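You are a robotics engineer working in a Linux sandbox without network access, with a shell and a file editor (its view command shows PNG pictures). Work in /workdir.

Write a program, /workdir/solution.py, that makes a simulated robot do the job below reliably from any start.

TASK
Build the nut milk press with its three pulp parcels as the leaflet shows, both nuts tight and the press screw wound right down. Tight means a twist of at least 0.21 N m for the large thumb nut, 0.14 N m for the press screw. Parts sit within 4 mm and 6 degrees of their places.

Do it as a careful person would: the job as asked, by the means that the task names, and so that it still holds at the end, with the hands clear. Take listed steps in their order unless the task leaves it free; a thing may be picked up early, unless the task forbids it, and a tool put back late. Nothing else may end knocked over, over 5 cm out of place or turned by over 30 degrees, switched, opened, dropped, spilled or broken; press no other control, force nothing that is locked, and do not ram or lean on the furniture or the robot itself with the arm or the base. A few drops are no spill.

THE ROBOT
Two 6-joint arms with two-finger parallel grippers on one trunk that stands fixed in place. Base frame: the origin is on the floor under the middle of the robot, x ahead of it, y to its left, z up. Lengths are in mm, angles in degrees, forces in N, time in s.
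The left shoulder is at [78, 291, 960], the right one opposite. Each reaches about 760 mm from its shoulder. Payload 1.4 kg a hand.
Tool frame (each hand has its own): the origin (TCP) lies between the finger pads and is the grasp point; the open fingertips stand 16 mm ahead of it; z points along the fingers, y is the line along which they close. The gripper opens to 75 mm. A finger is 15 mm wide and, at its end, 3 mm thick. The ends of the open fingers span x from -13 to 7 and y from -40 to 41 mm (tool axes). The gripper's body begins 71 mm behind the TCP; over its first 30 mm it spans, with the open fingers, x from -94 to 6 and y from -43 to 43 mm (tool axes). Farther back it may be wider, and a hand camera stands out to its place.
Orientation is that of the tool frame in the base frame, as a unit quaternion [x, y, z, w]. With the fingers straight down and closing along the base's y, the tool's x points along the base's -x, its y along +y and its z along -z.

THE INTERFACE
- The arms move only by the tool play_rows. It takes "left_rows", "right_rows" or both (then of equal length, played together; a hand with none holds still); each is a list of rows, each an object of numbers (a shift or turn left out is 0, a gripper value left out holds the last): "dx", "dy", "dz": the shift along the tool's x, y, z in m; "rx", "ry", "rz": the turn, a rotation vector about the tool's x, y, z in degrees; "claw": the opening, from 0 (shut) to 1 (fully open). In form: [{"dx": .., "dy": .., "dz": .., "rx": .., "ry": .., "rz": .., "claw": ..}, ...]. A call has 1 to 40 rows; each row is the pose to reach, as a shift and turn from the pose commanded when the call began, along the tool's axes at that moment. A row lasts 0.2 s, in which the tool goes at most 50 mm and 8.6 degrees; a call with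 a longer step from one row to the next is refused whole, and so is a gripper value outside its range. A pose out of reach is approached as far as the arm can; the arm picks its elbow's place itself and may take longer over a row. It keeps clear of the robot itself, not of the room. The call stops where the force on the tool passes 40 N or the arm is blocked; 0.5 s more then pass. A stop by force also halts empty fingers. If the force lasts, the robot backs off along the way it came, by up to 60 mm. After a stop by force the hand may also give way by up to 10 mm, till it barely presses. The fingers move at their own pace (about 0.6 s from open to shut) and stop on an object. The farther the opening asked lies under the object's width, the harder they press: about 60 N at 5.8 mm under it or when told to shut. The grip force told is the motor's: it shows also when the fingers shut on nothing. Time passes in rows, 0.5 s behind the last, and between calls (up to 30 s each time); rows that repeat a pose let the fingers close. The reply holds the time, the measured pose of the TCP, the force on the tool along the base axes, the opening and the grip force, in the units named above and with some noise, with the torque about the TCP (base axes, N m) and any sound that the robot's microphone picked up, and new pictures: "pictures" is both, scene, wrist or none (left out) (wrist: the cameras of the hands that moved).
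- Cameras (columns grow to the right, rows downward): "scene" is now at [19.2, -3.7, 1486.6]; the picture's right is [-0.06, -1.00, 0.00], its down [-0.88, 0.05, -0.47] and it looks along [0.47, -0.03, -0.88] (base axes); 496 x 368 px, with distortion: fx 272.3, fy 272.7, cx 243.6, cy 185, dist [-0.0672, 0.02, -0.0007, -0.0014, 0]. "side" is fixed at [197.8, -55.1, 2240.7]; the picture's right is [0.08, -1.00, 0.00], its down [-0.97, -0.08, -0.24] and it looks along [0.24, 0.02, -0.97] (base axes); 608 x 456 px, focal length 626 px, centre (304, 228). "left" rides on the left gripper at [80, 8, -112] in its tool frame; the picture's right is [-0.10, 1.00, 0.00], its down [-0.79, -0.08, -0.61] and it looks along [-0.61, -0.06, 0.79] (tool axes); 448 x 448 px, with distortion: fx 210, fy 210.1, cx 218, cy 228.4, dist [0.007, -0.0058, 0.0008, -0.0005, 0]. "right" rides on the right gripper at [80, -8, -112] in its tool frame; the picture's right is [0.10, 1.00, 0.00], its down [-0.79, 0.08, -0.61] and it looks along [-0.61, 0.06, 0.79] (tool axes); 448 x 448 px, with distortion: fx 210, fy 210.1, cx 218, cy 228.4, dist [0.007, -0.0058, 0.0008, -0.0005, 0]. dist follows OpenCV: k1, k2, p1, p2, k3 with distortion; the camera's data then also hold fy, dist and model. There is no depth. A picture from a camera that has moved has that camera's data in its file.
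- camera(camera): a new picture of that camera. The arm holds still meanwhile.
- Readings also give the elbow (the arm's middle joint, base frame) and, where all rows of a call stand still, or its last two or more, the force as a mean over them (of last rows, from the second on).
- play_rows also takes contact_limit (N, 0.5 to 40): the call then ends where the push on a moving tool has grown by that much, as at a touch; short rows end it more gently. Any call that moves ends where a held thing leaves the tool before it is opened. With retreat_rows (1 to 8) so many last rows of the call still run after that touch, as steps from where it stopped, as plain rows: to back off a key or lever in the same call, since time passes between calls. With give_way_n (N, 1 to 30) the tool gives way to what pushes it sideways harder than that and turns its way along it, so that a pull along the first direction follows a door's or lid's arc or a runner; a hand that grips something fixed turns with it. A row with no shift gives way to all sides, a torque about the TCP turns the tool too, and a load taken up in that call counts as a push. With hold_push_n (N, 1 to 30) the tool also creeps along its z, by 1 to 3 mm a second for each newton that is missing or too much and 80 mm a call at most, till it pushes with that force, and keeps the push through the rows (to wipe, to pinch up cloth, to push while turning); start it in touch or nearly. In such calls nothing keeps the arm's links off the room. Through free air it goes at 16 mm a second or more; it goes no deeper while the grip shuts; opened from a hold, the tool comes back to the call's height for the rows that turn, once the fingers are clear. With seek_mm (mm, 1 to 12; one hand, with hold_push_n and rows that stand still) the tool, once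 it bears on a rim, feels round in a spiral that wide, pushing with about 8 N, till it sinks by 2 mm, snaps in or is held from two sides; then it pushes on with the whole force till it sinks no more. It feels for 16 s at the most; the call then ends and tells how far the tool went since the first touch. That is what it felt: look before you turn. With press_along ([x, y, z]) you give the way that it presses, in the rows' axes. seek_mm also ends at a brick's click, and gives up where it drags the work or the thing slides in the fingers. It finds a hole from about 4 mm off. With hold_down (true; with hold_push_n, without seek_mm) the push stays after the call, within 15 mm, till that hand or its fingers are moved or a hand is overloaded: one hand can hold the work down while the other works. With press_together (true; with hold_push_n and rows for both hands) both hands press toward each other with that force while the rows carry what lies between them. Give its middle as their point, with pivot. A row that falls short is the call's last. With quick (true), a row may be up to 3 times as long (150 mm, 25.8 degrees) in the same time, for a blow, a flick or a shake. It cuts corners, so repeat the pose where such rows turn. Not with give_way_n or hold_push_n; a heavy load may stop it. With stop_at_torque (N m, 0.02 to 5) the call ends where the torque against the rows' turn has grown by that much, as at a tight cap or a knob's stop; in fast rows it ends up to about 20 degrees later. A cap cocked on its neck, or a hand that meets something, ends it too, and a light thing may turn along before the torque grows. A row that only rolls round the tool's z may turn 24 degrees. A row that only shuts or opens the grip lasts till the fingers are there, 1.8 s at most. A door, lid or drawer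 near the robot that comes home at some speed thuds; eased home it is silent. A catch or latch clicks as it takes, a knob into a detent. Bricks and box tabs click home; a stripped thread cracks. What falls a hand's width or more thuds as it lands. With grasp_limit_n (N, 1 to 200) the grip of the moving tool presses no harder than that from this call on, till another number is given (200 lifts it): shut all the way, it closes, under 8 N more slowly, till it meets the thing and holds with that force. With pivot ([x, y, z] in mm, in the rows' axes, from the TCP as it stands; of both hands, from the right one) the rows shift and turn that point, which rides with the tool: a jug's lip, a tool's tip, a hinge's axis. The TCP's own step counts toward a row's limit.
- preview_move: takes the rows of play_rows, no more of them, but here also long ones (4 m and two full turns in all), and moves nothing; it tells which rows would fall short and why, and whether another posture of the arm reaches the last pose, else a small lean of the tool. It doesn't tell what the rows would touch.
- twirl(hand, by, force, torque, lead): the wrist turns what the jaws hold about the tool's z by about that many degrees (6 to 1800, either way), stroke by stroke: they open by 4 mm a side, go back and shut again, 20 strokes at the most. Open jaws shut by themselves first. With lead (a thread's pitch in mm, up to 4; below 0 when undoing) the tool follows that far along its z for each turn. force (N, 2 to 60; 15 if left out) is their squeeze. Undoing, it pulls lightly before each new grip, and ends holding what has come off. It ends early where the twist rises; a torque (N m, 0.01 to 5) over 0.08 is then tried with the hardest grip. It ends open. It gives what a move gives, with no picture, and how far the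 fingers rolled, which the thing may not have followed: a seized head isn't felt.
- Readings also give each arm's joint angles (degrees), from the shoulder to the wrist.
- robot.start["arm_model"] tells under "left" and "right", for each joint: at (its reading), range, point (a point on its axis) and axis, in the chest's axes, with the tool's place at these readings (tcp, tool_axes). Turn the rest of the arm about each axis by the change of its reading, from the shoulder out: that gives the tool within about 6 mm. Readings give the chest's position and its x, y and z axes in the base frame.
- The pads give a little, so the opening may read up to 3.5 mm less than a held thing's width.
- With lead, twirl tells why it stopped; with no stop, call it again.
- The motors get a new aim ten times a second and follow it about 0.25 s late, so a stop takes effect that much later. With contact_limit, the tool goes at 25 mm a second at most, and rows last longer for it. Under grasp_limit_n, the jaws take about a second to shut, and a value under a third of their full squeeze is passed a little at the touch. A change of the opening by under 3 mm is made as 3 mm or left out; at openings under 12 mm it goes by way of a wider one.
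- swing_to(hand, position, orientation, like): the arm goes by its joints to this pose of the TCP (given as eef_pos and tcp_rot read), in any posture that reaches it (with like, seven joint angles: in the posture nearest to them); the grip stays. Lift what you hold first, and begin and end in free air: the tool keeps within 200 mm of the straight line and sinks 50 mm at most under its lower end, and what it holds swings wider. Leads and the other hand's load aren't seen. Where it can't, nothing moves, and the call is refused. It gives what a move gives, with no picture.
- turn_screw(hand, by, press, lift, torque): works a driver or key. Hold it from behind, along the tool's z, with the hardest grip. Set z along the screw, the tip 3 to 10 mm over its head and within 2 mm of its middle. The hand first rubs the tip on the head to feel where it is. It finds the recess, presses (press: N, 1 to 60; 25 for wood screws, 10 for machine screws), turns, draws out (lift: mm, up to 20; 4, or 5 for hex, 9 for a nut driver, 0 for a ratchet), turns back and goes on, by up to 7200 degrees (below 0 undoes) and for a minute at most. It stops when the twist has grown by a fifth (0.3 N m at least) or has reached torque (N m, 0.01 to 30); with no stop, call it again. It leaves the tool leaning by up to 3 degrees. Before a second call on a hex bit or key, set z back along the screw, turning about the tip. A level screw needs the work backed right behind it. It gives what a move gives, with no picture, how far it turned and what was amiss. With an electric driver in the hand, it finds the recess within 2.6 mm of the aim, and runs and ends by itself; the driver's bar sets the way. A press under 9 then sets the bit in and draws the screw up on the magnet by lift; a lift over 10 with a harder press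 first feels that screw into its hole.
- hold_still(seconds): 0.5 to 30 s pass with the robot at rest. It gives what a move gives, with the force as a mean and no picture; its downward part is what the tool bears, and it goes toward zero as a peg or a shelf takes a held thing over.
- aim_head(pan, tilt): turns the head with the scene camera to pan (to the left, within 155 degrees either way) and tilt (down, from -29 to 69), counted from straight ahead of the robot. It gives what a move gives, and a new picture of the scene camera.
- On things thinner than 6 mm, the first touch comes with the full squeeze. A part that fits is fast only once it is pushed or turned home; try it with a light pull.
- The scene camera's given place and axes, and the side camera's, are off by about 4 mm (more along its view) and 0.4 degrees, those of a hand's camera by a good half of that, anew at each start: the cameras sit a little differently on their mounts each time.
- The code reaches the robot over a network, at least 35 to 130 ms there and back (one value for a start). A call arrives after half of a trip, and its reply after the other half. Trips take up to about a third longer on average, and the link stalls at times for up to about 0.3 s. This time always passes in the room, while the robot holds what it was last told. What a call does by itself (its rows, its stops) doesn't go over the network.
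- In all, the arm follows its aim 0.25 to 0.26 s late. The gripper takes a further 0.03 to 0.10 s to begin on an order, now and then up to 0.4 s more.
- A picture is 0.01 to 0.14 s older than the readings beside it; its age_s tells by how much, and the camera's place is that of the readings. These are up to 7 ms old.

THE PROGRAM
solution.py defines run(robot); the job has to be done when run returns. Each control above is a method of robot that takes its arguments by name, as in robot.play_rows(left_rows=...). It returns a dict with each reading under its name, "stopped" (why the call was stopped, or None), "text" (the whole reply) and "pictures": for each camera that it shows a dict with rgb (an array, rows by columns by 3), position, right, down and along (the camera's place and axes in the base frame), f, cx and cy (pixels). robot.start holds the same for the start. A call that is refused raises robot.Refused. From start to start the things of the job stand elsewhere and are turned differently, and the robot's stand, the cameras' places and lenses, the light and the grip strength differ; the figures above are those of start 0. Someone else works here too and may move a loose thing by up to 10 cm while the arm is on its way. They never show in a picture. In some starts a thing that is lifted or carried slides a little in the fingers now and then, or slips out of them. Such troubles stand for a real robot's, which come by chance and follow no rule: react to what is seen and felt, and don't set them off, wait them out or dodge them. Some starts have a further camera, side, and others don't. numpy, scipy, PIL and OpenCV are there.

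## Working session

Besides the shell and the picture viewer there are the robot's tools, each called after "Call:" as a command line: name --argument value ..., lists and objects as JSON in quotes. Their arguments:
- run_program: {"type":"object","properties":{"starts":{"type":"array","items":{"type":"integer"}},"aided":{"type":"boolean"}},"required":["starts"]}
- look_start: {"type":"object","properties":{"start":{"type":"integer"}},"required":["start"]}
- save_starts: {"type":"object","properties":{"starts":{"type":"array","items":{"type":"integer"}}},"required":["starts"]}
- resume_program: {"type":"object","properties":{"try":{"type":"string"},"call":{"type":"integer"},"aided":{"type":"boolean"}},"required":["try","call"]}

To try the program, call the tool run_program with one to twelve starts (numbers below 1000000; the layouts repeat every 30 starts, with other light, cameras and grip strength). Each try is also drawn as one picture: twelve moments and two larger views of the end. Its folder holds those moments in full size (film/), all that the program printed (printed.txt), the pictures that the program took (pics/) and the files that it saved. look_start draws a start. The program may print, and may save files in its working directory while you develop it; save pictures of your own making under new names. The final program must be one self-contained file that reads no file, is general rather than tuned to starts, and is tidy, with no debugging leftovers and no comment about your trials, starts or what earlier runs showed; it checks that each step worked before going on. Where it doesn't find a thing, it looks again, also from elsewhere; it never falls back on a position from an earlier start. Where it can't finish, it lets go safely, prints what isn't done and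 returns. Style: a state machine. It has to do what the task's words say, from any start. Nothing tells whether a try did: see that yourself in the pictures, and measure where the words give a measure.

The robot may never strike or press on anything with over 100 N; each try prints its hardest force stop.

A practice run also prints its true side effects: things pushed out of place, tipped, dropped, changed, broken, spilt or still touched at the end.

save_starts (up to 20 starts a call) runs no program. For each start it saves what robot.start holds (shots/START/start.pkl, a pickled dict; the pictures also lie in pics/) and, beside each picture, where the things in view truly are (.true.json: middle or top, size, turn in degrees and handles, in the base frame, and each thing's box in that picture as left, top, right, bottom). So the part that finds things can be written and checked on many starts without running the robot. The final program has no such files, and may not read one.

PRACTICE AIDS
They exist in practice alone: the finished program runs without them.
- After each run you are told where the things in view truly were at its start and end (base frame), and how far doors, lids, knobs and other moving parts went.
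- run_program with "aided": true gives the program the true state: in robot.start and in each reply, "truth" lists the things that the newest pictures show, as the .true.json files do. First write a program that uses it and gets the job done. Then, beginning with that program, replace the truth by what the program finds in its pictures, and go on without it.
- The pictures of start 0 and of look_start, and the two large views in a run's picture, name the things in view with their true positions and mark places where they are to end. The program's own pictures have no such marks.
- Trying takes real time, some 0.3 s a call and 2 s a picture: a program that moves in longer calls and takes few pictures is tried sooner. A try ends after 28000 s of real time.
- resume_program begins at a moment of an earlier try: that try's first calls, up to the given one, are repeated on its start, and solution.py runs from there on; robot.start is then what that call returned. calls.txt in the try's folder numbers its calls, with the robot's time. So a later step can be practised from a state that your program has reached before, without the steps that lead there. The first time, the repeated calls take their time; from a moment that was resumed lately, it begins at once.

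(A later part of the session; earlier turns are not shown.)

View /workdir/w/m0.png

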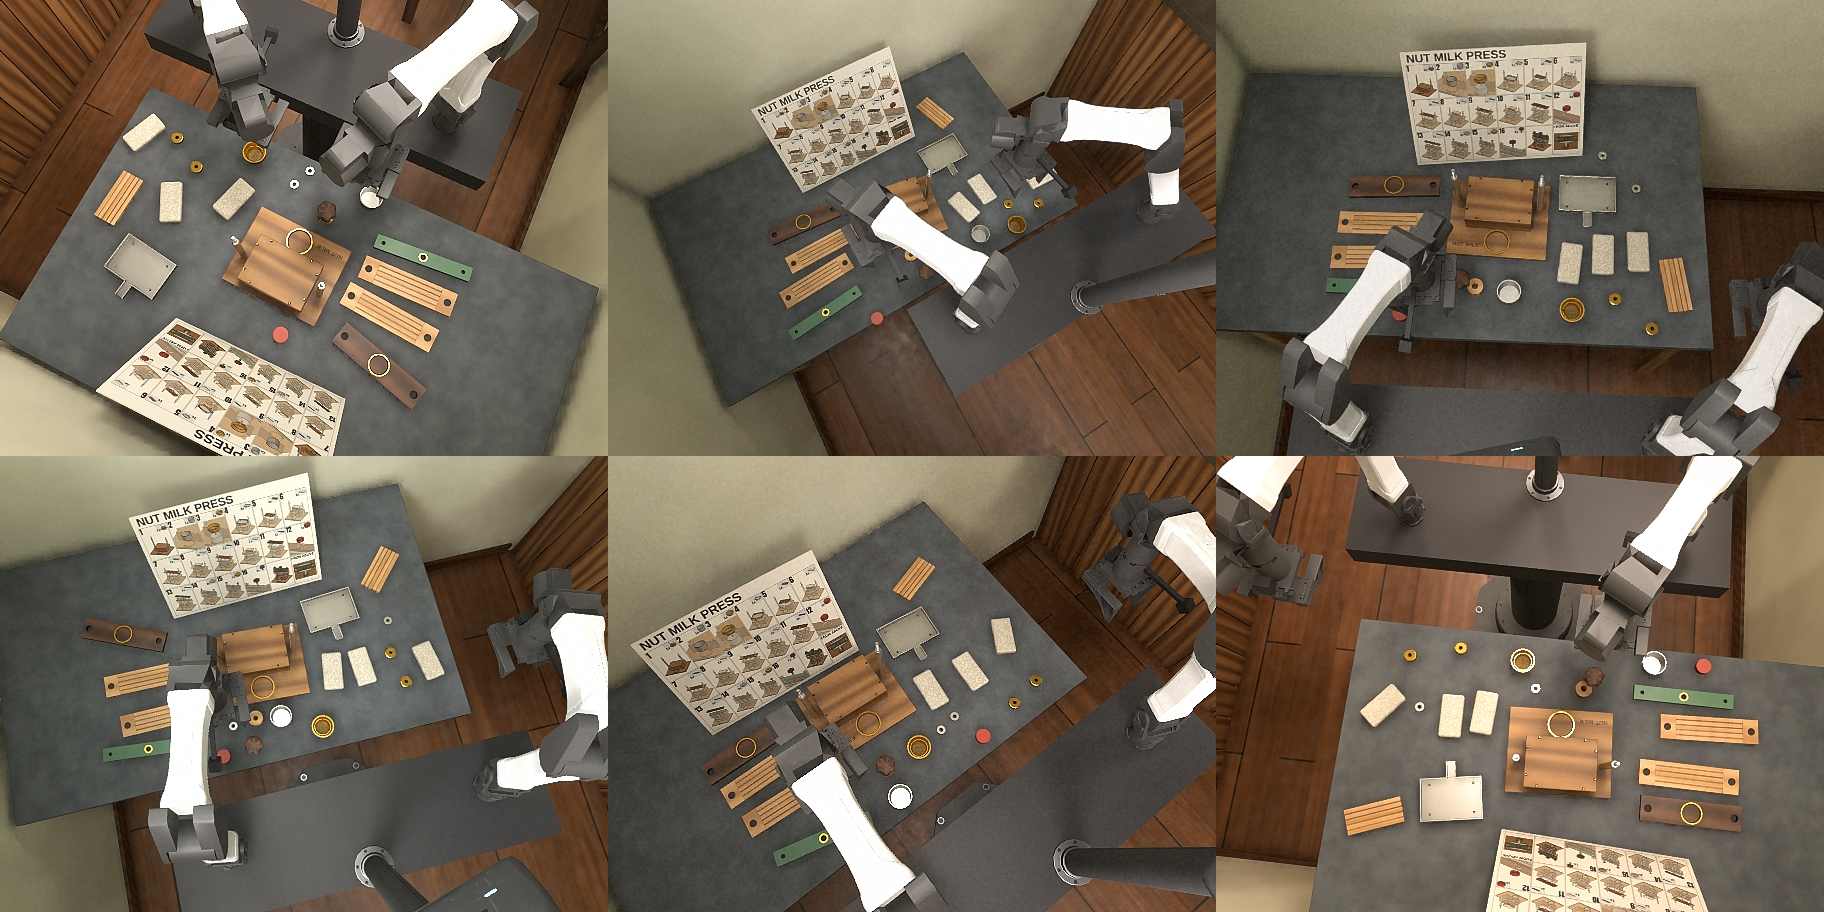

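View /workdir/w/m1.png

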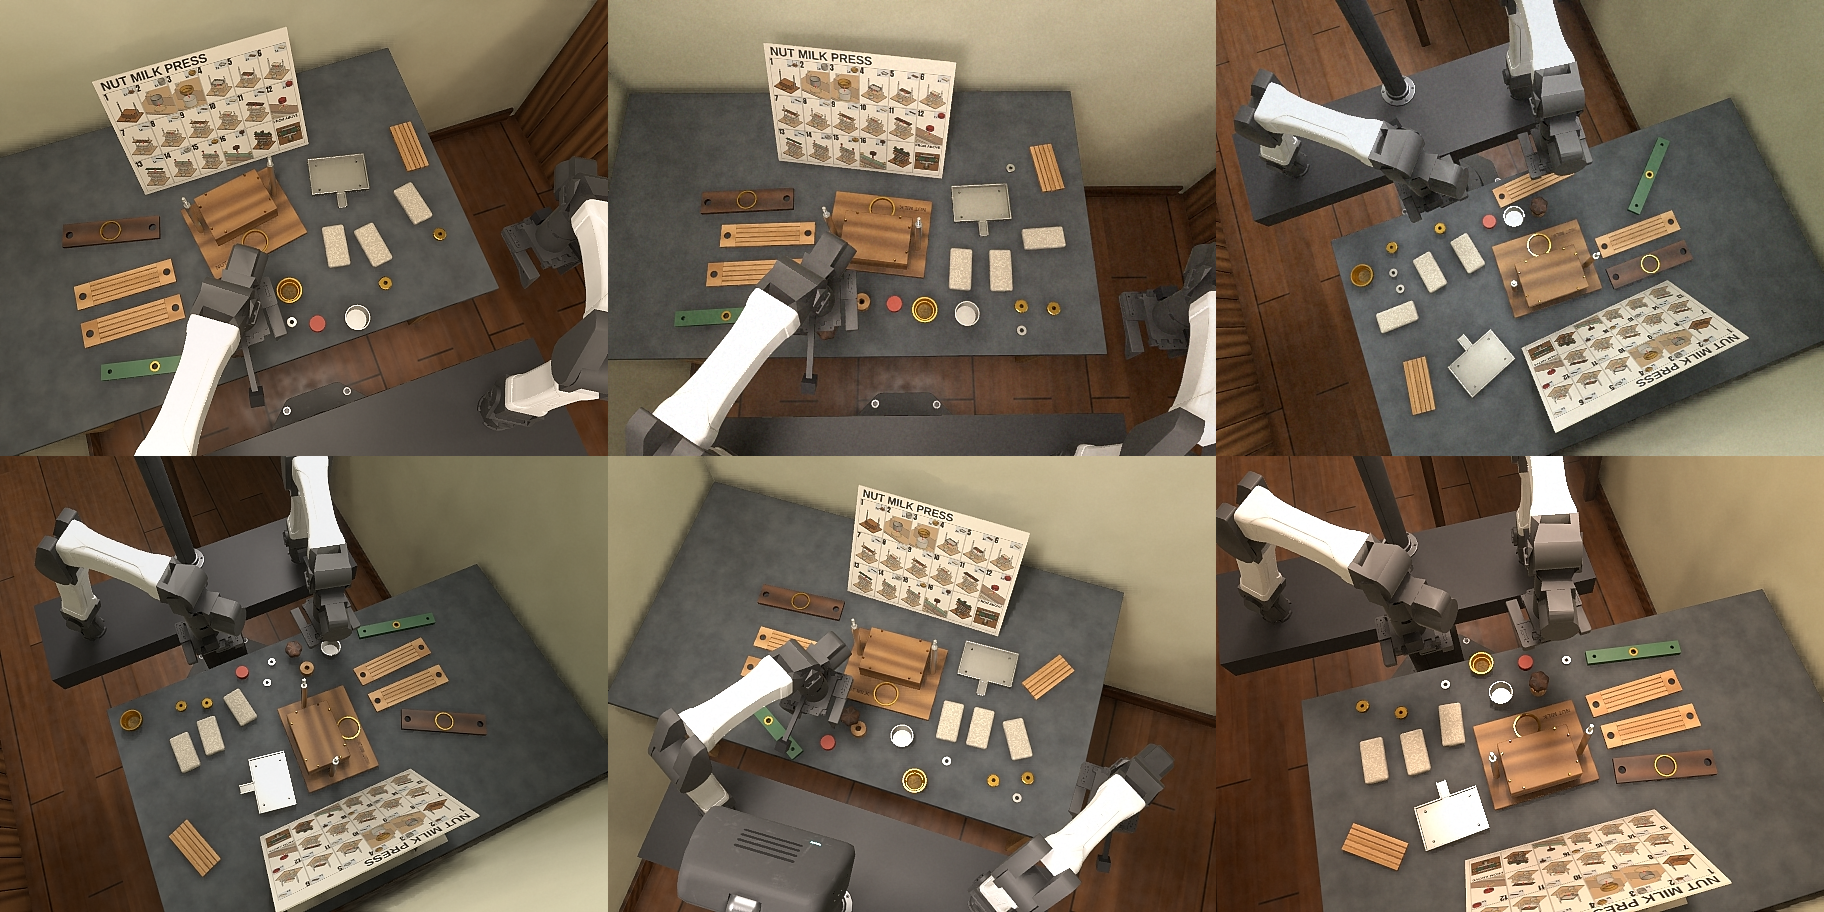

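```bash
cd /workdir; cat > w/tab.py <<'E'
import json,glob,pickle,os
import numpy as np
allt={}
for s in range(30):
    th={}
    for f in glob.glob(f'shots/{s}/pics/*.true.json'):
        for t in json.load(open(f))['things']:
            th[(t['name'],tuple(t['centre']))]=t
    allt[s]=list(th.values())
names=sorted({t['name'] for s in allt for t in allt[s]})
print(names)
for n in names:
    print('==',n, {tuple(t['size']) for s in allt for t in allt[s] if t['name']==n},{tuple(t['foot_top_z']) for s in allt for t in allt[s] if t['name']==n}, {t['tilt'] for s in allt for t in allt[s] if t['name']==n})
    print('  '.join(f"{s}:"+'|'.join(f"{t['centre'][0]:.0f},{t['centre'][1]:.0f},{t['yaw']:.0f}" for t in allt[s] if t['name']==n) for s in allt))
for s in range(30):
    d=pickle.load(open(f'shots/{s}/start.pkl','rb'))
    print(s,list(d['pictures']),d['left_eef_pos'],d['right_eef_pos'],d['chest position'],d['head pan, tilt'],d['pictures']['scene']['f'],d['pictures']['left']['f'],d['pictures']['scene']['position'])
E
python3 w/tab.py
```

```text
['brass sieve', 'catch cup', 'drip pan', 'green cross bar', 'large thumb nut', 'long press rack', 'press base', 'pressing board', 'pulp parcel', 'red thrust block', 'short drain rack', 'steel collar']
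== brass sieve {(57.0, 57.0, 24.0)} {(740.0, 764.0)} {0}
0:458,-46,-94  1:289,-84,2  2:227,7,-123  3:359,-137,86  4:294,27,-146  5:347,98,59  6:354,-8,90  7:431,-2,-170  8:386,-54,-95  9:361,-253,117  10:303,-302,57  11:275,-80,-49  12:264,123,48  13:273,22,-101  14:332,-285,87  15:362,307,-47  16:239,100,106  17:223,166,85  18:473,-307,40  19:337,-2,7  20:267,-102,178  21:360,-23,-104  22:351,-25,-88  23:331,-208,-78  24:354,-251,178  25:716,147,-90  26:328,-101,151  27:390,90,122  28:363,-56,-91  29:286,114,-111
== catch cup {(55.0, 55.0, 36.0)} {(740.0, 776.0)} {0}
0:434,40,-29  1:275,219,-18  2:256,125,0  3:394,10,37  4:344,125,2  5:280,204,-21  6:329,297,-70  7:323,-125,-176  8:374,-148,106  9:356,170,-90  10:329,276,-160  11:368,-19,112  12:354,149,-87  13:288,321,-157  14:278,33,-177  15:487,31,125  16:225,426,33  17:299,112,-175  18:366,103,86  19:342,253,101  20:205,295,30  21:416,66,-88  22:435,32,23  23:374,75,-147  24:425,2,177  25:416,155,-89  26:354,319,89  27:613,-37,-167  28:355,24,-91  29:279,368,-9
== drip pan {(140.0, 132.0, 17.0)} {(740.0, 757.0)} {0}
0:688,-172,-90  1:670,-200,82  2:538,78,-90  3:638,-172,-90  4:580,-71,-86  5:594,-62,-97  6:669,-138,-81  7:651,-202,-102  8:633,-199,-88  9:659,-44,-69  10:603,-38,-10  11:602,-170,-88  12:579,-24,-85  13:588,-72,-90  14:589,-89,-100  15:687,-110,0  16:540,-84,5  17:546,-59,67  18:613,-64,-89  19:608,-67,-91  20:552,-124,6  21:647,-121,-82  22:676,-112,-93  23:644,-124,-98  24:638,-122,-90  25:663,-38,-100  26:646,-24,-87  27:737,-80,-93  28:603,-212,26  29:590,-69,-93
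== green cross bar {(232.0, 34.0, 14.0)} {(740.0, 754.0)} {0}
0:418,323,83  1:351,387,-85  2:281,640,95  3:398,325,-90  4:345,474,-96  5:311,398,-103  6:398,375,-90  7:367,326,-102  8:378,398,-87  9:372,561,134  10:334,489,-102  11:310,311,59  12:327,490,-98  13:352,539,-94  14:334,398,-80  15:452,403,-88  16:298,429,-90  17:289,469,-94  18:307,451,-81  19:342,431,-91  20:297,432,-92  21:375,383,-81  22:404,366,90  23:363,337,112  24:371,351,100  25:408,499,-91  26:383,487,-94  27:406,360,-93  28:332,369,80  29:348,425,-90
== large thumb nut {(30.0, 30.0, 15.0)} {(740.0, 755.0)} {0}
0:422,-210,-61  1:381,-197,-89  2:299,-14,-95  3:391,-238,-85  4:443,-198,-113  5:296,-163,-82  6:337,-159,-20  7:379,-216,4  8:393,-276,-67  9:312,-25,-22  10:337,-102,-69  11:334,-260,-118  12:334,-87,-82  13:342,-8,97  14:299,-31,102  15:409,-196,-105  16:261,-108,-108  17:319,-149,-122  18:314,-122,-91  19:404,-239,-133  20:391,-283,-69  21:367,-166,-103  22:379,-190,-96  23:367,-136,-143  24:522,-213,-100  25:383,-8,-109  26:412,-84,-110  27:394,-55,-104  28:339,-252,131  29:297,-28,-110
== long press rack {(226.0, 56.0, 8.0)} {(740.0, 748.0)} {0}
0:553,364,-89|722,365,-174  1:425,381,-88|509,370,-94  2:381,622,93|463,566,-89  3:474,328,-88|561,323,91  4:419,421,-90|531,446,-91  5:431,414,-94|521,422,-91  6:467,439,-88|581,397,-90  7:480,350,-91|568,349,-91  8:481,343,-88|575,322,-89  9:277,257,95|513,465,-90  10:430,425,-88|521,427,-90  11:433,315,-89|519,315,-89  12:428,456,-87|514,465,-91  13:436,420,-98|530,434,89  14:426,432,-89|514,409,-92  15:526,353,-93|615,384,-90  16:382,410,-92|487,445,102  17:370,418,-91|476,480,-93  18:415,463,-95|540,460,-71  19:412,419,-86|527,415,-83  20:383,346,-92|474,370,-93  21:460,381,-90|548,388,-88  22:486,359,-88|564,365,-91  23:477,379,-84|601,391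,-90  24:482,405,-89|564,389,92  25:479,496,-88|573,486,-93  26:469,506,-96|621,582,-87  27:487,477,-89|579,424,-89  28:418,331,-94|525,333,-76  29:423,413,-87|506,414,-91
== press base {(240.0, 195.0, 212.0)} {(740.0, 952.0)} {0}
0:607,54,-89  1:503,109,-92  2:437,300,-99  3:581,43,-92  4:493,151,-93  5:531,159,-93  6:556,98,-88  7:626,49,-80  8:574,53,83  9:510,203,-92  10:556,159,177  11:525,56,-88  12:506,189,-89  13:514,135,-89  14:595,144,92  15:672,97,-93  16:502,147,-81  17:503,166,-8  18:565,147,-86  19:555,152,-94  20:523,92,-88  21:586,115,177  22:624,75,0  23:573,112,-92  24:600,100,-85  25:564,200,-90  26:555,211,-92  27:554,151,92  28:510,36,-91  29:524,150,-88
== pressing board {(226.0, 56.0, 16.0)} {(740.0, 756.0)} {0}
0:751,154,-89  1:617,390,-105  2:566,580,86  3:661,310,-87  4:664,486,-114  5:597,434,-91  6:661,404,-90  7:702,352,77  8:664,380,-87  9:598,460,-90  10:647,464,-118  11:643,353,-86  12:612,461,-100  13:659,362,91  14:625,415,-108  15:705,371,-96  16:599,514,-98  17:589,472,97  18:763,492,-96  19:706,466,-23  20:639,434,3  21:691,364,-108  22:676,369,78  23:756,405,51  24:648,396,-90  25:679,466,-91  26:732,460,-84  27:665,465,95  28:650,347,-93  29:605,428,-93
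== pulp parcel {(100.0, 52.0, 16.0)} {(740.0, 756.0)} {0}
0:481,-130,1|536,-222,-2|563,-359,-125  1:413,-77,-16|485,-210,27|357,-358,157  2:362,115,13|385,32,2|326,-162,-92  3:475,-132,-6|501,-211,-1|511,-295,1  4:432,-36,-10|426,-115,3|399,-291,9  5:450,-16,-6|429,-128,-4|454,-262,-30  6:485,-85,-4|501,-160,2|493,-322,139  7:499,-139,-10|474,-222,8|541,-351,10  8:484,-141,-5|480,-235,-1|559,-345,94  9:401,21,11|413,-88,10|493,-202,-89  10:384,-23,10|426,-124,-3|441,-200,2  11:446,-119,4|452,-195,3|452,-290,29  12:392,21,-6|434,-72,2|429,-165,0  13:447,-32,-1|442,-143,-6|470,-276,-116  14:431,-33,-13|425,-127,0|441,-200,2  15:476,-64,4|535,-154,0|575,-271,135  16:314,-22,26|391,-167,0|332,-296,-10  17:342,-46,-5|400,-154,106|379,-283,-98  18:421,-30,1|426,-112,5|425,-220,0  19:444,-25,-6|442,-119,0|534,-193,7  20:392,-79,-5|404,-200,-15|433,-359,17  21:488,-39,-6|488,-138,-4|489,-325,-142  22:465,-80,10|501,-164,7|487,-256,-12  23:461,-81,-4|498,-154,2|491,-250,2  24:501,-77,2|502,-149,-2|584,-304,-51  25:397,69,-2|490,-34,-21|503,-167,-18  26:366,99,33|425,-17,3|505,-188,113  27:488,-31,-7|470,-130,1|491,-200,2  28:419,-132,1|440,-232,-1|366,-334,22  29:442,-28,-1|440,-109,8|509,-228,3
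== red thrust block {(36.0, 36.0, 16.0)} {(740.0, 756.0)} {0}
0:362,34,-85  1:651,165,-169  2:192,518,-39  3:337,260,13  4:281,291,112  5:277,-45,-72  6:319,418,-125  7:341,-38,-43  8:402,16,-93  9:341,104,-10  10:289,19,-60  11:302,152,-175  12:285,227,5  13:330,115,14  14:344,90,0  15:371,151,-22  16:233,221,-31  17:248,260,82  18:265,168,-175  19:350,-97,-83  20:386,142,-87  21:330,58,161  22:342,-136,-74  23:400,-4,143  24:311,190,-2  25:340,378,177  26:316,499,-96  27:309,428,-76  28:282,-33,155  29:286,32,17
== short drain rack {(128.0, 56.0, 10.0)} {(740.0, 750.0)} {0}
0:722,-319,14  1:530,-329,177  2:706,18,17  3:432,-381,9  4:683,-238,138  5:736,-178,-71  6:743,-302,-70  7:687,-401,-1  8:749,-372,-171  9:671,-201,173  10:674,-253,-159  11:634,-324,-35  12:612,-191,-124  13:682,-253,-92  14:696,-265,61  15:753,-274,-24  16:664,-196,86  17:548,-261,106  18:592,-242,119  19:777,-214,85  20:708,-280,-116  21:679,-307,133  22:717,-299,-96  23:641,-304,-178  24:707,-283,-119  25:740,-221,-131  26:712,-202,42  27:723,-253,90  28:618,-387,134  29:683,-229,-30
== steel collar {(22.0, 22.0, 8.0)} {(740.0, 748.0)} {0}
0:391,-342,87|374,-56,-158  1:317,37,44|269,57,-28  2:455,-86,77|394,-63,132  3:678,-295,-18|767,-211,-88  4:352,252,135|534,-217,-104  5:352,26,62|359,-22,120  6:414,29,-98|487,-237,-153  7:364,15,-86|445,180,29  8:339,-273,140|749,-280,-58  9:427,-174,143|381,-178,-88  10:292,108,-47|346,72,-177  11:312,-325,-52|347,-139,18  12:289,27,1|303,326,14  13:352,-62,106|314,-175,-111  14:425,38,-156|413,106,-4  15:401,-337,-82|388,-88,-116  16:335,99,-69|234,-208,-158  17:291,23,70|288,-250,120  18:288,-213,31|274,43,179  19:649,-293,39|481,-299,146  20:455,-269,72|249,-180,-175  21:424,212,-150|396,-231,-28  22:347,-313,74|362,-240,-117  23:398,-213,-178|333,-274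,93  24:340,-44,-43|402,-182,-115  25:387,304,-55|350,126,-19  26:474,-95,81|329,200,-71  27:537,-326,28|332,-32,-33  28:329,-176,-59|470,-355,169  29:348,-158,-37|582,-307,-23
0 ['scene', 'right', 'left', 'side'] [295.8, 152.5, 1009.4] [269.6, -450.3, 977.9] [-0.2, -0.1, 959.9] [-3.2, 61.7] 272.3 210.0 [  19.2   -3.7 1486.6]
1 ['scene', 'right', 'left', 'side'] [281.9, 183.4, 1016.5] [268.4, -51.9, 979.1] [-0.0, 0.0, 960.1] [3.7, 57.6] 240.4 210.0 [  23.8    4.6 1491.4]
2 ['scene', 'right', 'left', 'side'] [278.5, 415.4, 1021.2] [267.3, 24.8, 981.4] [-0.0, 0.0, 959.9] [30.0, 63.1] 236.6 210.0 [   9.    31.8 1484.9]
3 ['scene', 'right', 'left', 'side'] [292.6, 161.5, 979.4] [265.3, -460.3, 1010.0] [-0.1, 0.1, 960.0] [13.0, 65.6] 208.5 210.0 [  13.    13.6 1482.3]
4 ['scene', 'right', 'left', 'side'] [316.0, 236.2, 980.1] [291.6, -405.0, 976.7] [0.0, -0.0, 960.1] [15.5, 55.9] 243.3 210.0 [  23.3   19.2 1493.5]
5 ['scene', 'right', 'left', 'side'] [330.6, 295.6, 1009.4] [288.7, -410.7, 976.3] [-0.1, 0.1, 960.0] [5.6, 59.1] 225.8 210.0 [  22.     6.7 1489.5]
6 ['scene', 'right', 'left', 'side'] [302.0, 146.5, 1011.7] [283.6, -435.0, 1007.4] [0.0, 0.2, 959.9] [5.0, 54.2] 237.5 210.0 [  27.4    6.4 1495.6]
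7 ['scene', 'right', 'left', 'side'] [315.0, 103.2, 982.0] [258.5, -461.7, 975.9] [-0.2, 0.2, 959.9] [-0.5, 56.4] 269.0 210.0 [ 2.5200e+01 -6.0000e-01  1.4928e+03]
8 ['scene', 'right', 'left', 'side'] [311.4, 133.7, 983.1] [262.6, -454.5, 979.1] [-0.2, -0.2, 960.0] [10.3, 53.1] 276.3 210.0 [  27.6   13.4 1497. ]
9 ['scene', 'right', 'left', 'side'] [290.3, 274.0, 1019.8] [272.7, 1.8, 980.6] [-0.0, 0.1, 959.9] [16.1, 58.4] 268.9 210.0 [  20.4   19.1 1490.4]
10 ['scene', 'right', 'left', 'side'] [329.2, 218.7, 981.4] [268.4, -21.2, 982.5] [0.2, 0.0, 960.0] [14.8, 50.3] 217.9 210.0 [  29.    19.7 1500.8]
11 ['scene', 'right', 'left', 'side'] [297.2, 150.2, 980.2] [266.7, -453.2, 976.6] [-0.0, -0.1, 960.0] [2.1, 54.3] 262.9 210.0 [  27.5    2.6 1495.5]
12 ['scene', 'right', 'left', 'side'] [315.2, 243.5, 1019.6] [271.6, -1.4, 981.3] [-0.0, 0.1, 959.9] [16.7, 57.2] 213.7 210.0 [  21.4   20.2 1491.8]
13 ['scene', 'right', 'left', 'side'] [312.7, 302.2, 1022.6] [297.3, -395.8, 980.9] [0.1, -0.1, 959.9] [8.5, 56.5] 241.4 210.0 [  24.4   10.5 1492.7]
14 ['scene', 'right', 'left', 'side'] [337.0, 260.0, 980.5] [288.9, -417.0, 1004.7] [0.3, 0.3, 959.9] [13.6, 60.2] 267.6 210.0 [  19.2   15.7 1488.3]
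15 ['scene', 'right', 'left', 'side'] [296.3, 152.8, 1028.4] [282.2, -436.2, 976.7] [-0.1, 0.1, 960.0] [9.1, 52.5] 239.1 210.0 [  28.5   11.9 1497.8]
16 ['scene', 'right', 'left', 'side'] [318.6, 235.9, 1007.7] [269.1, -15.5, 981.1] [-0.1, -0.1, 959.9] [15.9, 59.8] 233.3 210.0 [  19.    18.5 1488.8]
17 ['scene', 'right', 'left', 'side'] [315.2, 242.8, 1026.4] [270.6, -4.1, 981.7] [-0.0, 0.1, 960.0] [12.9, 58.7] 266.6 210.0 [  21.1   15.4 1490.1]
18 ['scene', 'right', 'left', 'side'] [319.0, 239.0, 979.8] [294.9, -401.7, 977.4] [0.2, 0.1, 960.0] [20.1, 55.7] 220.2 210.0 [  21.7   24.8 1493.7]
19 ['scene', 'right', 'left', 'side'] [342.5, 287.8, 980.7] [289.5, -416.2, 978.5] [-0.0, 0.0, 959.9] [17.2, 54.8] 255.6 210.0 [  23.8   21.7 1494.9]
20 ['scene', 'right', 'left', 'side'] [288.5, 165.9, 979.4] [279.0, -430.8, 977.3] [0.0, 0.0, 960.1] [4.6, 51.4] 215.1 210.0 [  30.2    6.1 1499.3]
21 ['scene', 'right', 'left', 'side'] [325.8, 226.7, 980.6] [281.6, -433.8, 976.7] [-0.0, 0.1, 959.9] [13.0, 61.7] 236.7 210.0 [  17.6   14.7 1486.5]
22 ['scene', 'right', 'left', 'side'] [293.1, 160.0, 1024.6] [273.1, -445.7, 978.0] [-0.1, -0.0, 960.0] [7.5, 58.4] 264.2 210.0 [  22.4    9.  1490.3]
23 ['scene', 'right', 'left', 'side'] [293.8, 153.7, 980.5] [276.4, -438.4, 977.9] [-0.1, -0.0, 960.0] [10.9, 53.4] 271.4 210.0 [  27.1   14.  1496.7]
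24 ['scene', 'right', 'left', 'side'] [277.4, 185.4, 1009.1] [277.8, -437.5, 976.3] [-0.0, 0.1, 959.8] [19.7, 63.2] 206.1 210.0 [  13.8   21.4 1484.8]
25 ['scene', 'right', 'left', 'side'] [303.9, 300.3, 1019.6] [299.4, -397.7, 976.9] [-0.0, 0.0, 960.0] [7.5, 48.8] 251.5 210.0 [  32.3   10.3 1502.8]
26 ['scene', 'right', 'left', 'side'] [301.2, 254.7, 979.8] [300.4, -386.3, 978.9] [-0.2, -0.1, 960.2] [16.3, 57.3] 243.3 210.0 [  21.5   19.8 1491.8]
27 ['scene', 'right', 'left', 'side'] [315.5, 242.4, 980.5] [289.4, -412.8, 977.3] [-0.2, 0.1, 960.1] [8.9, 55.6] 243.8 210.0 [  25.3   11.2 1493.8]
28 ['scene', 'right', 'left', 'side'] [300.4, 141.5, 980.6] [300.4, -143.8, 1007.4] [-0.0, 0.0, 960.0] [9.9, 59.4] 230.7 210.0 [  21.    11.8 1489.3]
29 ['scene', 'right', 'left', 'side'] [333.5, 212.3, 980.1] [288.7, -411.0, 975.1] [0.1, -0.1, 959.9] [17.4, 60.5] 273.8 210.0 [  17.8   20.  1487.7]
```

```bash
cd /workdir; python3 -c "
from PIL import Image
W=Image.new('RGB',(496*4,368*3))
for i,s in enumerate([0,1,2,3,4,5,6,8,10,17,22,25]):
    W.paste(Image.open(f'shots/{s}/pics/000_scene.png'),(496*(i%4),368*(i//4)))
W.save('w/a.png')
W=Image.new('RGB',(448*4,448*2))
for i,s in enumerate([0,1,2,3,4,5,6,8]):
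    W.paste(Image.open(f'shots/{s}/pics/000_left.png'),(448*(i%4),448*(i//4)))
W.save('w/b.png')
"
```

```text
(no output)
```

View /workdir/w/a.png

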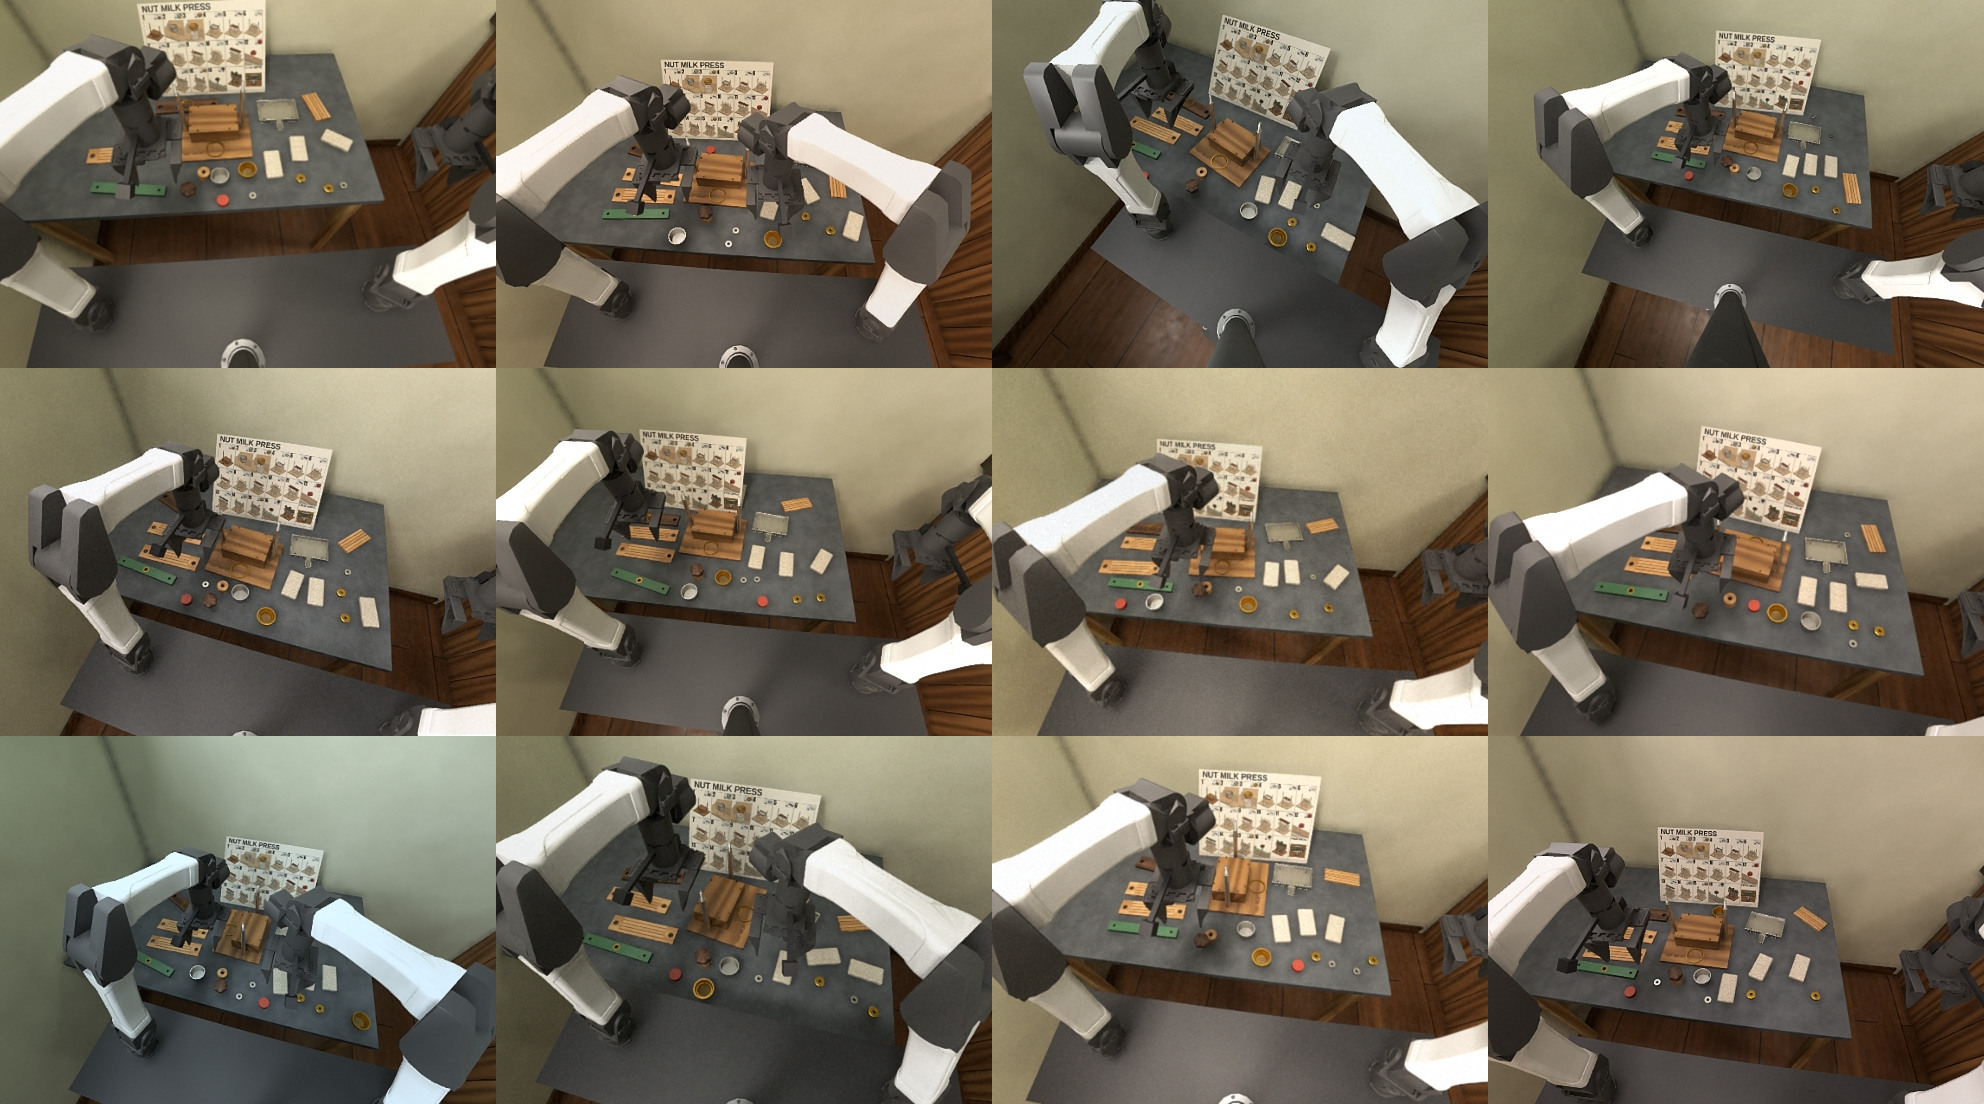

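View /workdir/w/b.png

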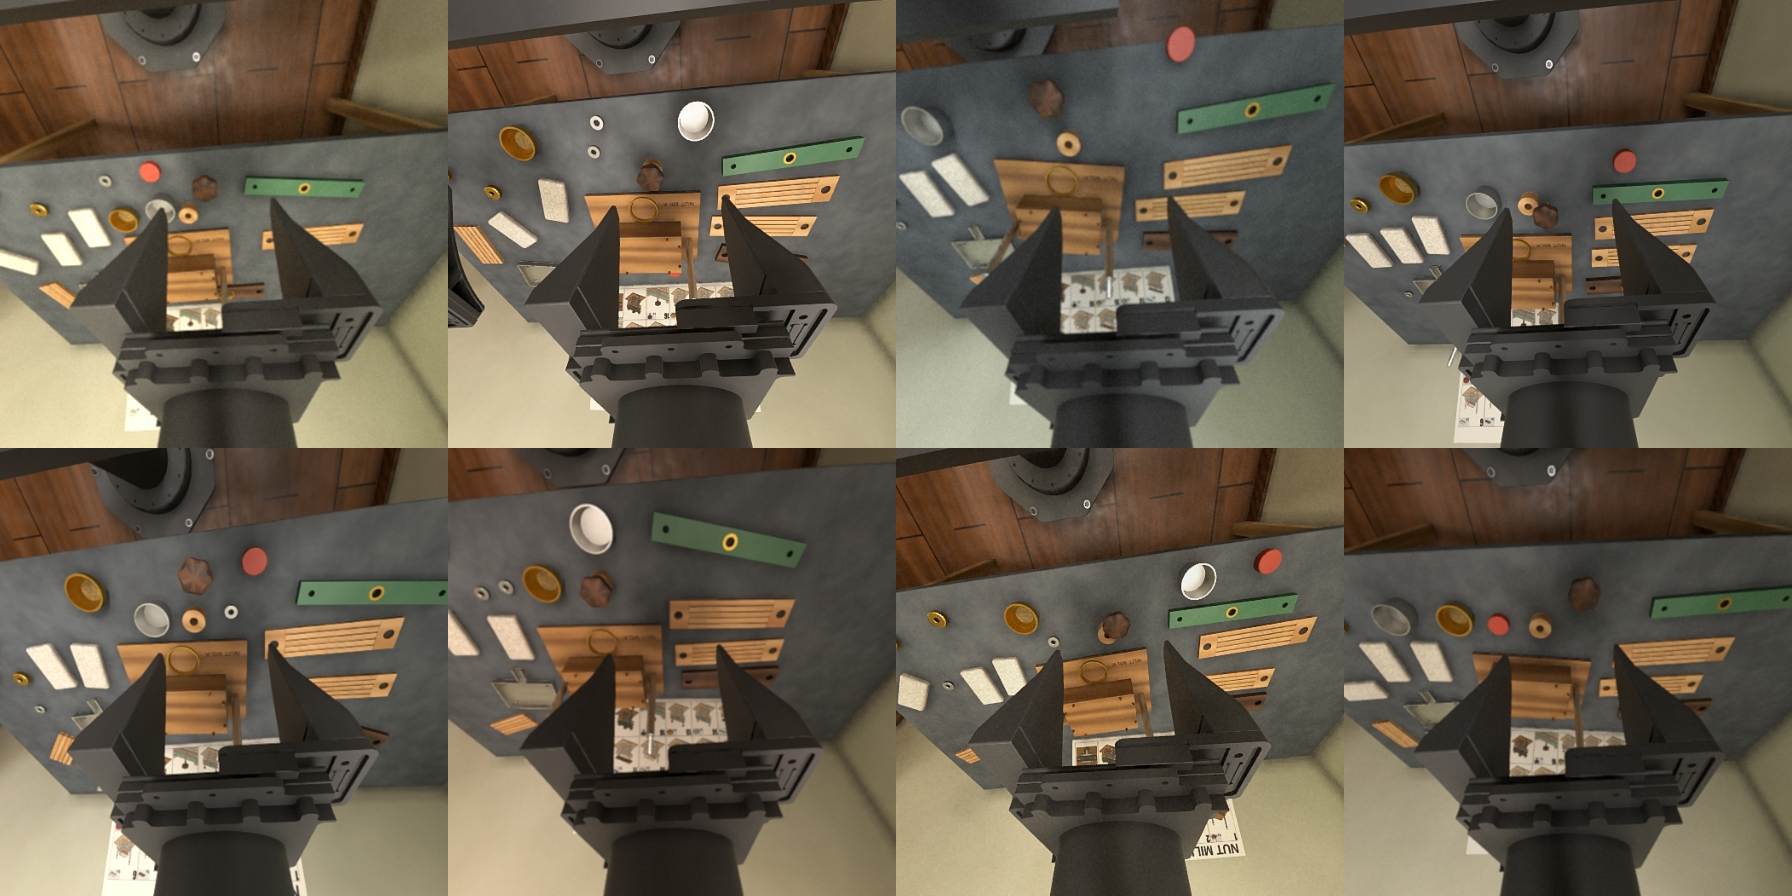

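```bash
cd /workdir; cat > w/geo.py <<'E'
import numpy as np, cv2, json, pickle
def K_of(p): return np.array([[p['f'],0,p['cx']],[0,p.get('fy',p['f']),p['cy']],[0,0,1.]])
def D_of(p): return np.array(p.get('dist',[0,0,0,0,0]),float)
def R_of(p): return np.array([p['right'],p['down'],p['along']],float).T
def ray(p,uv):
    n=cv2.undistortPoints(np.array([[uv]],float),K_of(p),D_of(p))[0,0]
    d=R_of(p)@np.array([n[0],n[1],1]); return d/np.linalg.norm(d)
def tri(obs):
    A=np.zeros((3,3));b=np.zeros(3)
    for p,uv in obs:
        d=ray(p,uv);M=np.eye(3)-np.outer(d,d);A+=M;b+=M@np.array(p['position'])
    return np.linalg.solve(A,b)
def onz(p,uv,z):
    d=ray(p,uv);o=np.array(p['position']);return o+d*(z-o[2])/d[2]
E
cd w; python3 -c "
from geo import *
d=pickle.load(open('../shots/2/start.pkl','rb'))['pictures']
for a,b in [((144,109),(231,15)),((282,47),(338,50)),((187,193),(218,93))]:
    print(tri([(d['side'],a),(d['scene'],b)]))
print(onz(d['side'],(307,135),740),onz(d['side'],(187,193),740))
print(onz(d['left'],(172,145),770),onz(d['left'],(149,98),820))
"
```

```text
[ 800.45038924  541.76254182 1012.93987363]
[ 796.89617464  130.41092997 1014.94031583]
[691.44699313 567.56781054 714.08837362]
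[665.38084035 122.51467338 740.        ] [671.88113187 567.67347348 740.        ]
[298.85048608 340.45589466 770.        ] [225.53585865 335.36793914 820.        ]
```

```bash
cd /workdir; cat > w/lib0.py <<'E'
import numpy as np, json, pickle
from scipy.spatial.transform import Rotation as Rot
def T_of(R,p):
    T=np.eye(4);T[:3,:3]=R;T[:3,3]=p;return T
def tool(pos,heading,tilt=0.,roll=0.):
    "heading: direction in which the tool leans (deg), tilt from straight down, roll about own z"
    R=Rot.from_euler('z',heading,degrees=True).as_matrix()@Rot.from_euler('y',-tilt,degrees=True).as_matrix()@np.diag([-1.,1,-1])@Rot.from_euler('z',roll,degrees=True).as_matrix()
    return T_of(R,pos)
class Bot:
    def __init__(s,robot):
        s.r=robot;s.last=dict(robot.start);s.n=0
    def upd(s,rep):
        for k,v in rep.items():
            s.last[k]=v
        return rep
    def pose(s,h):
        return T_of(Rot.from_quat(s.last[h+'_tcp_rot']).as_matrix(),s.last[h+'_eef_pos'])
    def rows(s,h,T,claw=None,step=30.,astep=6.,hold=0):
        D=np.linalg.inv(s.pose(h))@T
        rv=Rot.from_matrix(D[:3,:3]).as_rotvec(degrees=True)
        n=int(max(1,np.ceil(np.linalg.norm(D[:3,3])/step),np.ceil(np.linalg.norm(rv)/astep)))
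        n=min(n,40-hold)
        rows=[]
        for i in list(range(1,n+1))+[n]*hold:
            p=D[:3,3]*i/n/1000;r=rv*i/n
            row=dict(dx=p[0],dy=p[1],dz=p[2],rx=r[0],ry=r[1],rz=r[2])
            if claw is not None: row['claw']=claw
            rows.append({k:float(v) for k,v in row.items()})
        return rows
    def go(s,h,T,claw=None,step=30.,astep=6.,hold=0,**kw):
        rep=s.upd(s.r.play_rows(**{h+'_rows':s.rows(h,T,claw,step,astep,hold)},**kw))
        E=np.linalg.inv(T)@s.pose(h)
        print('go',h,np.round(T[:3,3],1),'err',np.round(s.pose(h)[:3,3]-T[:3,3],1),np.round(Rot.from_matrix(E[:3,:3]).as_rotvec(degrees=True),1),'F',rep[h+'_force'],'q',rep[h+'_joint angles'],'stop',rep['stopped'],'t',rep['clock'])
        return rep
    def pic(s,cam,name=None):
        rep=s.upd(s.r.camera(camera=cam))
        return rep['pictures'][cam]
E
cat w/lib0.py > solution.py; cat >> solution.py <<'E'
def run(robot):
    b=Bot(robot)
    print([m for m in dir(robot) if not m.startswith('_')])
    print(robot.start.get('truth'))
    n=np.array([-0.92,0,0.39]);up=np.array([0.39,0,0.92]);o=np.array([680,340,740.])
    b.go('left',tool([450,340,1060],0,50))
    rep=b.go('left',tool([600,340,1020],0,60),pictures='both')
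    print(rep['text'])
    for v in (290,200,130):
        for y in (130,0,-130):
            p=o+up*v+n*40+[0,y,0]
            b.go('left',tool(p,0,55),hold=2)
            b.pic('left')
        b.go('left',tool([600,340,1020],0,60))
    b.go('left',tool([350,340,1020],0,0))
    for p in ([280,340,900],[260,200,860],[300,260,900]):
        b.go('left',tool(p,0,0),hold=2)
        b.pic('left')
    print(robot.preview_move(left_rows=[dict(dx=-0.3)])['text'])
    print(robot.aim_head(pan=20,tilt=45)['text'])
E
```

```text
(no output)
```

Call:
run_program --starts '[2]' --aided true

```text
start 2: the program ran to its end; ended at 37 s after 32 calls; force stops 0; side effects: none; picture: runs/003_start2/film.png
truly, at the start (base frame, mm): press base middle [437.0, 300.0, 846.0], turned -99.0 degrees; catch cup middle [256.0, 125.0, 758.0], turned 0.0 degrees; brass sieve middle [227.0, 7.0, 752.0], turned -123.0 degrees; drip pan middle [538.0, 78.0, 748.0], turned -90.0 degrees; short drain rack middle [706.0, 18.0, 745.0], turned 17.0 degrees; pulp parcel middle [362.0, 115.0, 748.0], turned 13.0 degrees; long press rack middle [381.0, 622.0, 744.0], turned 93.0 degrees; pulp parcel middle [385.0, 32.0, 748.0], turned 2.0 degrees; long press rack middle [463.0, 566.0, 744.0], turned -89.0 degrees; pulp parcel middle [326.0, -162.0, 748.0], turned -92.0 degrees; pressing board middle [566.0, 580.0, 748.0], turned 86.0 degrees; red thrust block middle [192.0, 518.0, 748.0], turned -39.0 degrees; green cross bar middle [281.0, 640.0, 747.0], turned 95.0 degrees; steel collar middle [455.0, -86.0, 744.0], turned 77.0 degrees; steel collar middle [394.0, -63.0, 744.0], turned 132.0 degrees; large thumb nut middle [299.0, -14.0, 747.0], turned -95.0 degrees
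truly, at the end (base frame, mm): press base middle [437.0, 300.0, 846.0], turned -99.0 degrees; catch cup middle [256.0, 125.0, 758.0], turned 0.0 degrees; brass sieve middle [227.0, 7.0, 752.0], turned -123.0 degrees; drip pan middle [538.0, 78.0, 748.0], turned -90.0 degrees; short drain rack middle [706.0, 18.0, 745.0], turned 17.0 degrees; pulp parcel middle [362.0, 115.0, 748.0], turned 13.0 degrees; long press rack middle [381.0, 622.0, 744.0], turned 93.0 degrees; pulp parcel middle [385.0, 32.0, 748.0], turned 2.0 degrees; long press rack middle [463.0, 566.0, 744.0], turned -89.0 degrees; pulp parcel middle [326.0, -162.0, 748.0], turned -92.0 degrees; pressing board middle [566.0, 580.0, 748.0], turned 86.0 degrees; red thrust block middle [192.0, 518.0, 748.0], turned -39.0 degrees; green cross bar middle [281.0, 640.0, 747.0], turned 95.0 degrees; steel collar middle [455.0, -86.0, 744.0], turned 77.0 degrees; steel collar middle [394.0, -63.0, 744.0], turned 132.0 degrees; large thumb nut middle [299.0, -14.0, 747.0], turned -95.0 degrees
2.9 5.5 0.3] F [12.4, 1.1, 1.0] q [-4.5, 58.7, 0.0, 47.5, 24.4, 83.6, -3.4] stop None t 14.1
go left [721.2 210.  939.6] err [ 7.4  1.9 23.6] [ 0.1 -3.6  0.2] F [-5.2, 1.5, -1.8] q [9.1, 57.7, 0.0, 40.3, 23.9, 97.5, 4.6] stop None t 16.1
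go left [ 600.  340. 1020.] err [-3.1  1.4 -5. ] [-3.1  2.5 -1.7] F [7.3, 0.5, 2.4] q [-4.6, 19.6, 0.0, 90.4, 12.4, 89.1, -0.8] stop None t 18.1
go left [693.9 470.  875.2] err [ 7.1 -5.6 23.9] [ 0.2 -3.4  1.1] F [-12.6, -3.5, -0.4] q [-17.4, 55.5, 0.0, 58.7, 8.7, 75.0, -10.4] stop None t 20.7
go left [693.9 340.  875.2] err [ -9.5  -6.  -33.2] [2.7 4.2 0.9] F [11.0, 1.1, -2.0] q [-4.5, 53.4, 0.0, 71.2, 4.9, 84.0, -3.8] stop None t 22.7
go left [693.9 210.  875.2] err [-0.   2.6 -3.4] [-0.2  0.1  0.6] F [-2.5, 0.9, -2.2] q [9.6, 52.4, 0.0, 68.5, 4.5, 98.0, 4.9] stop None t 24.9
go left [ 600.  340. 1020.] err [ 8.8  2.6 23.3] [-2.7 -4.7 -2. ] F [7.9, 0.2, 2.9] q [-5.0, 17.9, 0.0, 91.7, 5.7, 88.2, -0.3] stop None t 27.1
go left [ 350.  340. 1020.] err [1.7 0.5 3.6] [ 1.1 -1.6  1.1] F [2.1, -0.4, 0.2] q [-7.4, 14.2, 0.0, 78.4, 86.0, 88.6, -8.5] stop None t 29.8
go left [280. 340. 900.] err [-12.9   0.6   4.4] [0.3 3.6 0.2] F [5.3, -0.6, 0.4] q [-9.0, 2.2, 0.0, 120.5, 60.7, 90.3, -9.2] stop None t 31.8
go left [260. 200. 860.] err [2.1 7.4 2. ] [-0.2 -1.6  0.8] F [0.3, 0.6, 3.0] q [21.2, 3.4, 0.0, 128.8, 46.4, 90.8, 20.4] stop None t 33.8
go left [300. 260. 900.] err [-2.  -1.4 -6.4] [-0.8 -1.  -0.9] F [-6.4, 0.5, -1.8] q [8.8, 5.3, 0.0, 118.9, 54.9, 91.0, 9.6] stop None t 35.4
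left hand would fall short: row 1 (row 1: joint 4 at its end (1 is at the shoulder); short by 85.0 mm and 0.0 degrees; no clear posture reaches the last pose from here; it does with the tool turned by [0.0, -30.0, -1.0] degrees about the base axes)
clock: 36.8
left_eef_pos: [298.1, 258.7, 893.7]
left_tcp_rot: [-0.007, 1.0, 0.007, 0.01]
left_force: [-5.7, 0.0, -2.1]
left_wrist_torque: [-0.01, -0.12, 0.05]
left_opening: 75.1
left_gripper_force: 0.0
left_joint angles: [8.7, 5.3, 0.0, 118.9, 54.9, 91.0, 9.6]
left_elbow: [103.9, 293.0, 1223.0]
right_eef_pos: [267.1, 25.0, 981.4]
right_tcp_rot: [-0.013, 1.0, 0.01, -0.005]
right_force: [0.0, -0.4, -0.6]
right_wrist_torque: [0.02, 0.01, 0.02]
right_opening: 75.1
right_gripper_force: 0.0
right_joint angles: [51.9, 32.0, 0.0, 63.3, 84.2, 88.7, 50.4]
right_elbow: [159.0, -173.9, 1183.7]
chest position: [-0.0, 0.0, 959.9]
chest axes: [[1.0, 0.0, 0.0], [0.0, 1.0, 0.0], [0.0, 0.0, 1.0]]
head pan, tilt: [20.0, 45.1]
```

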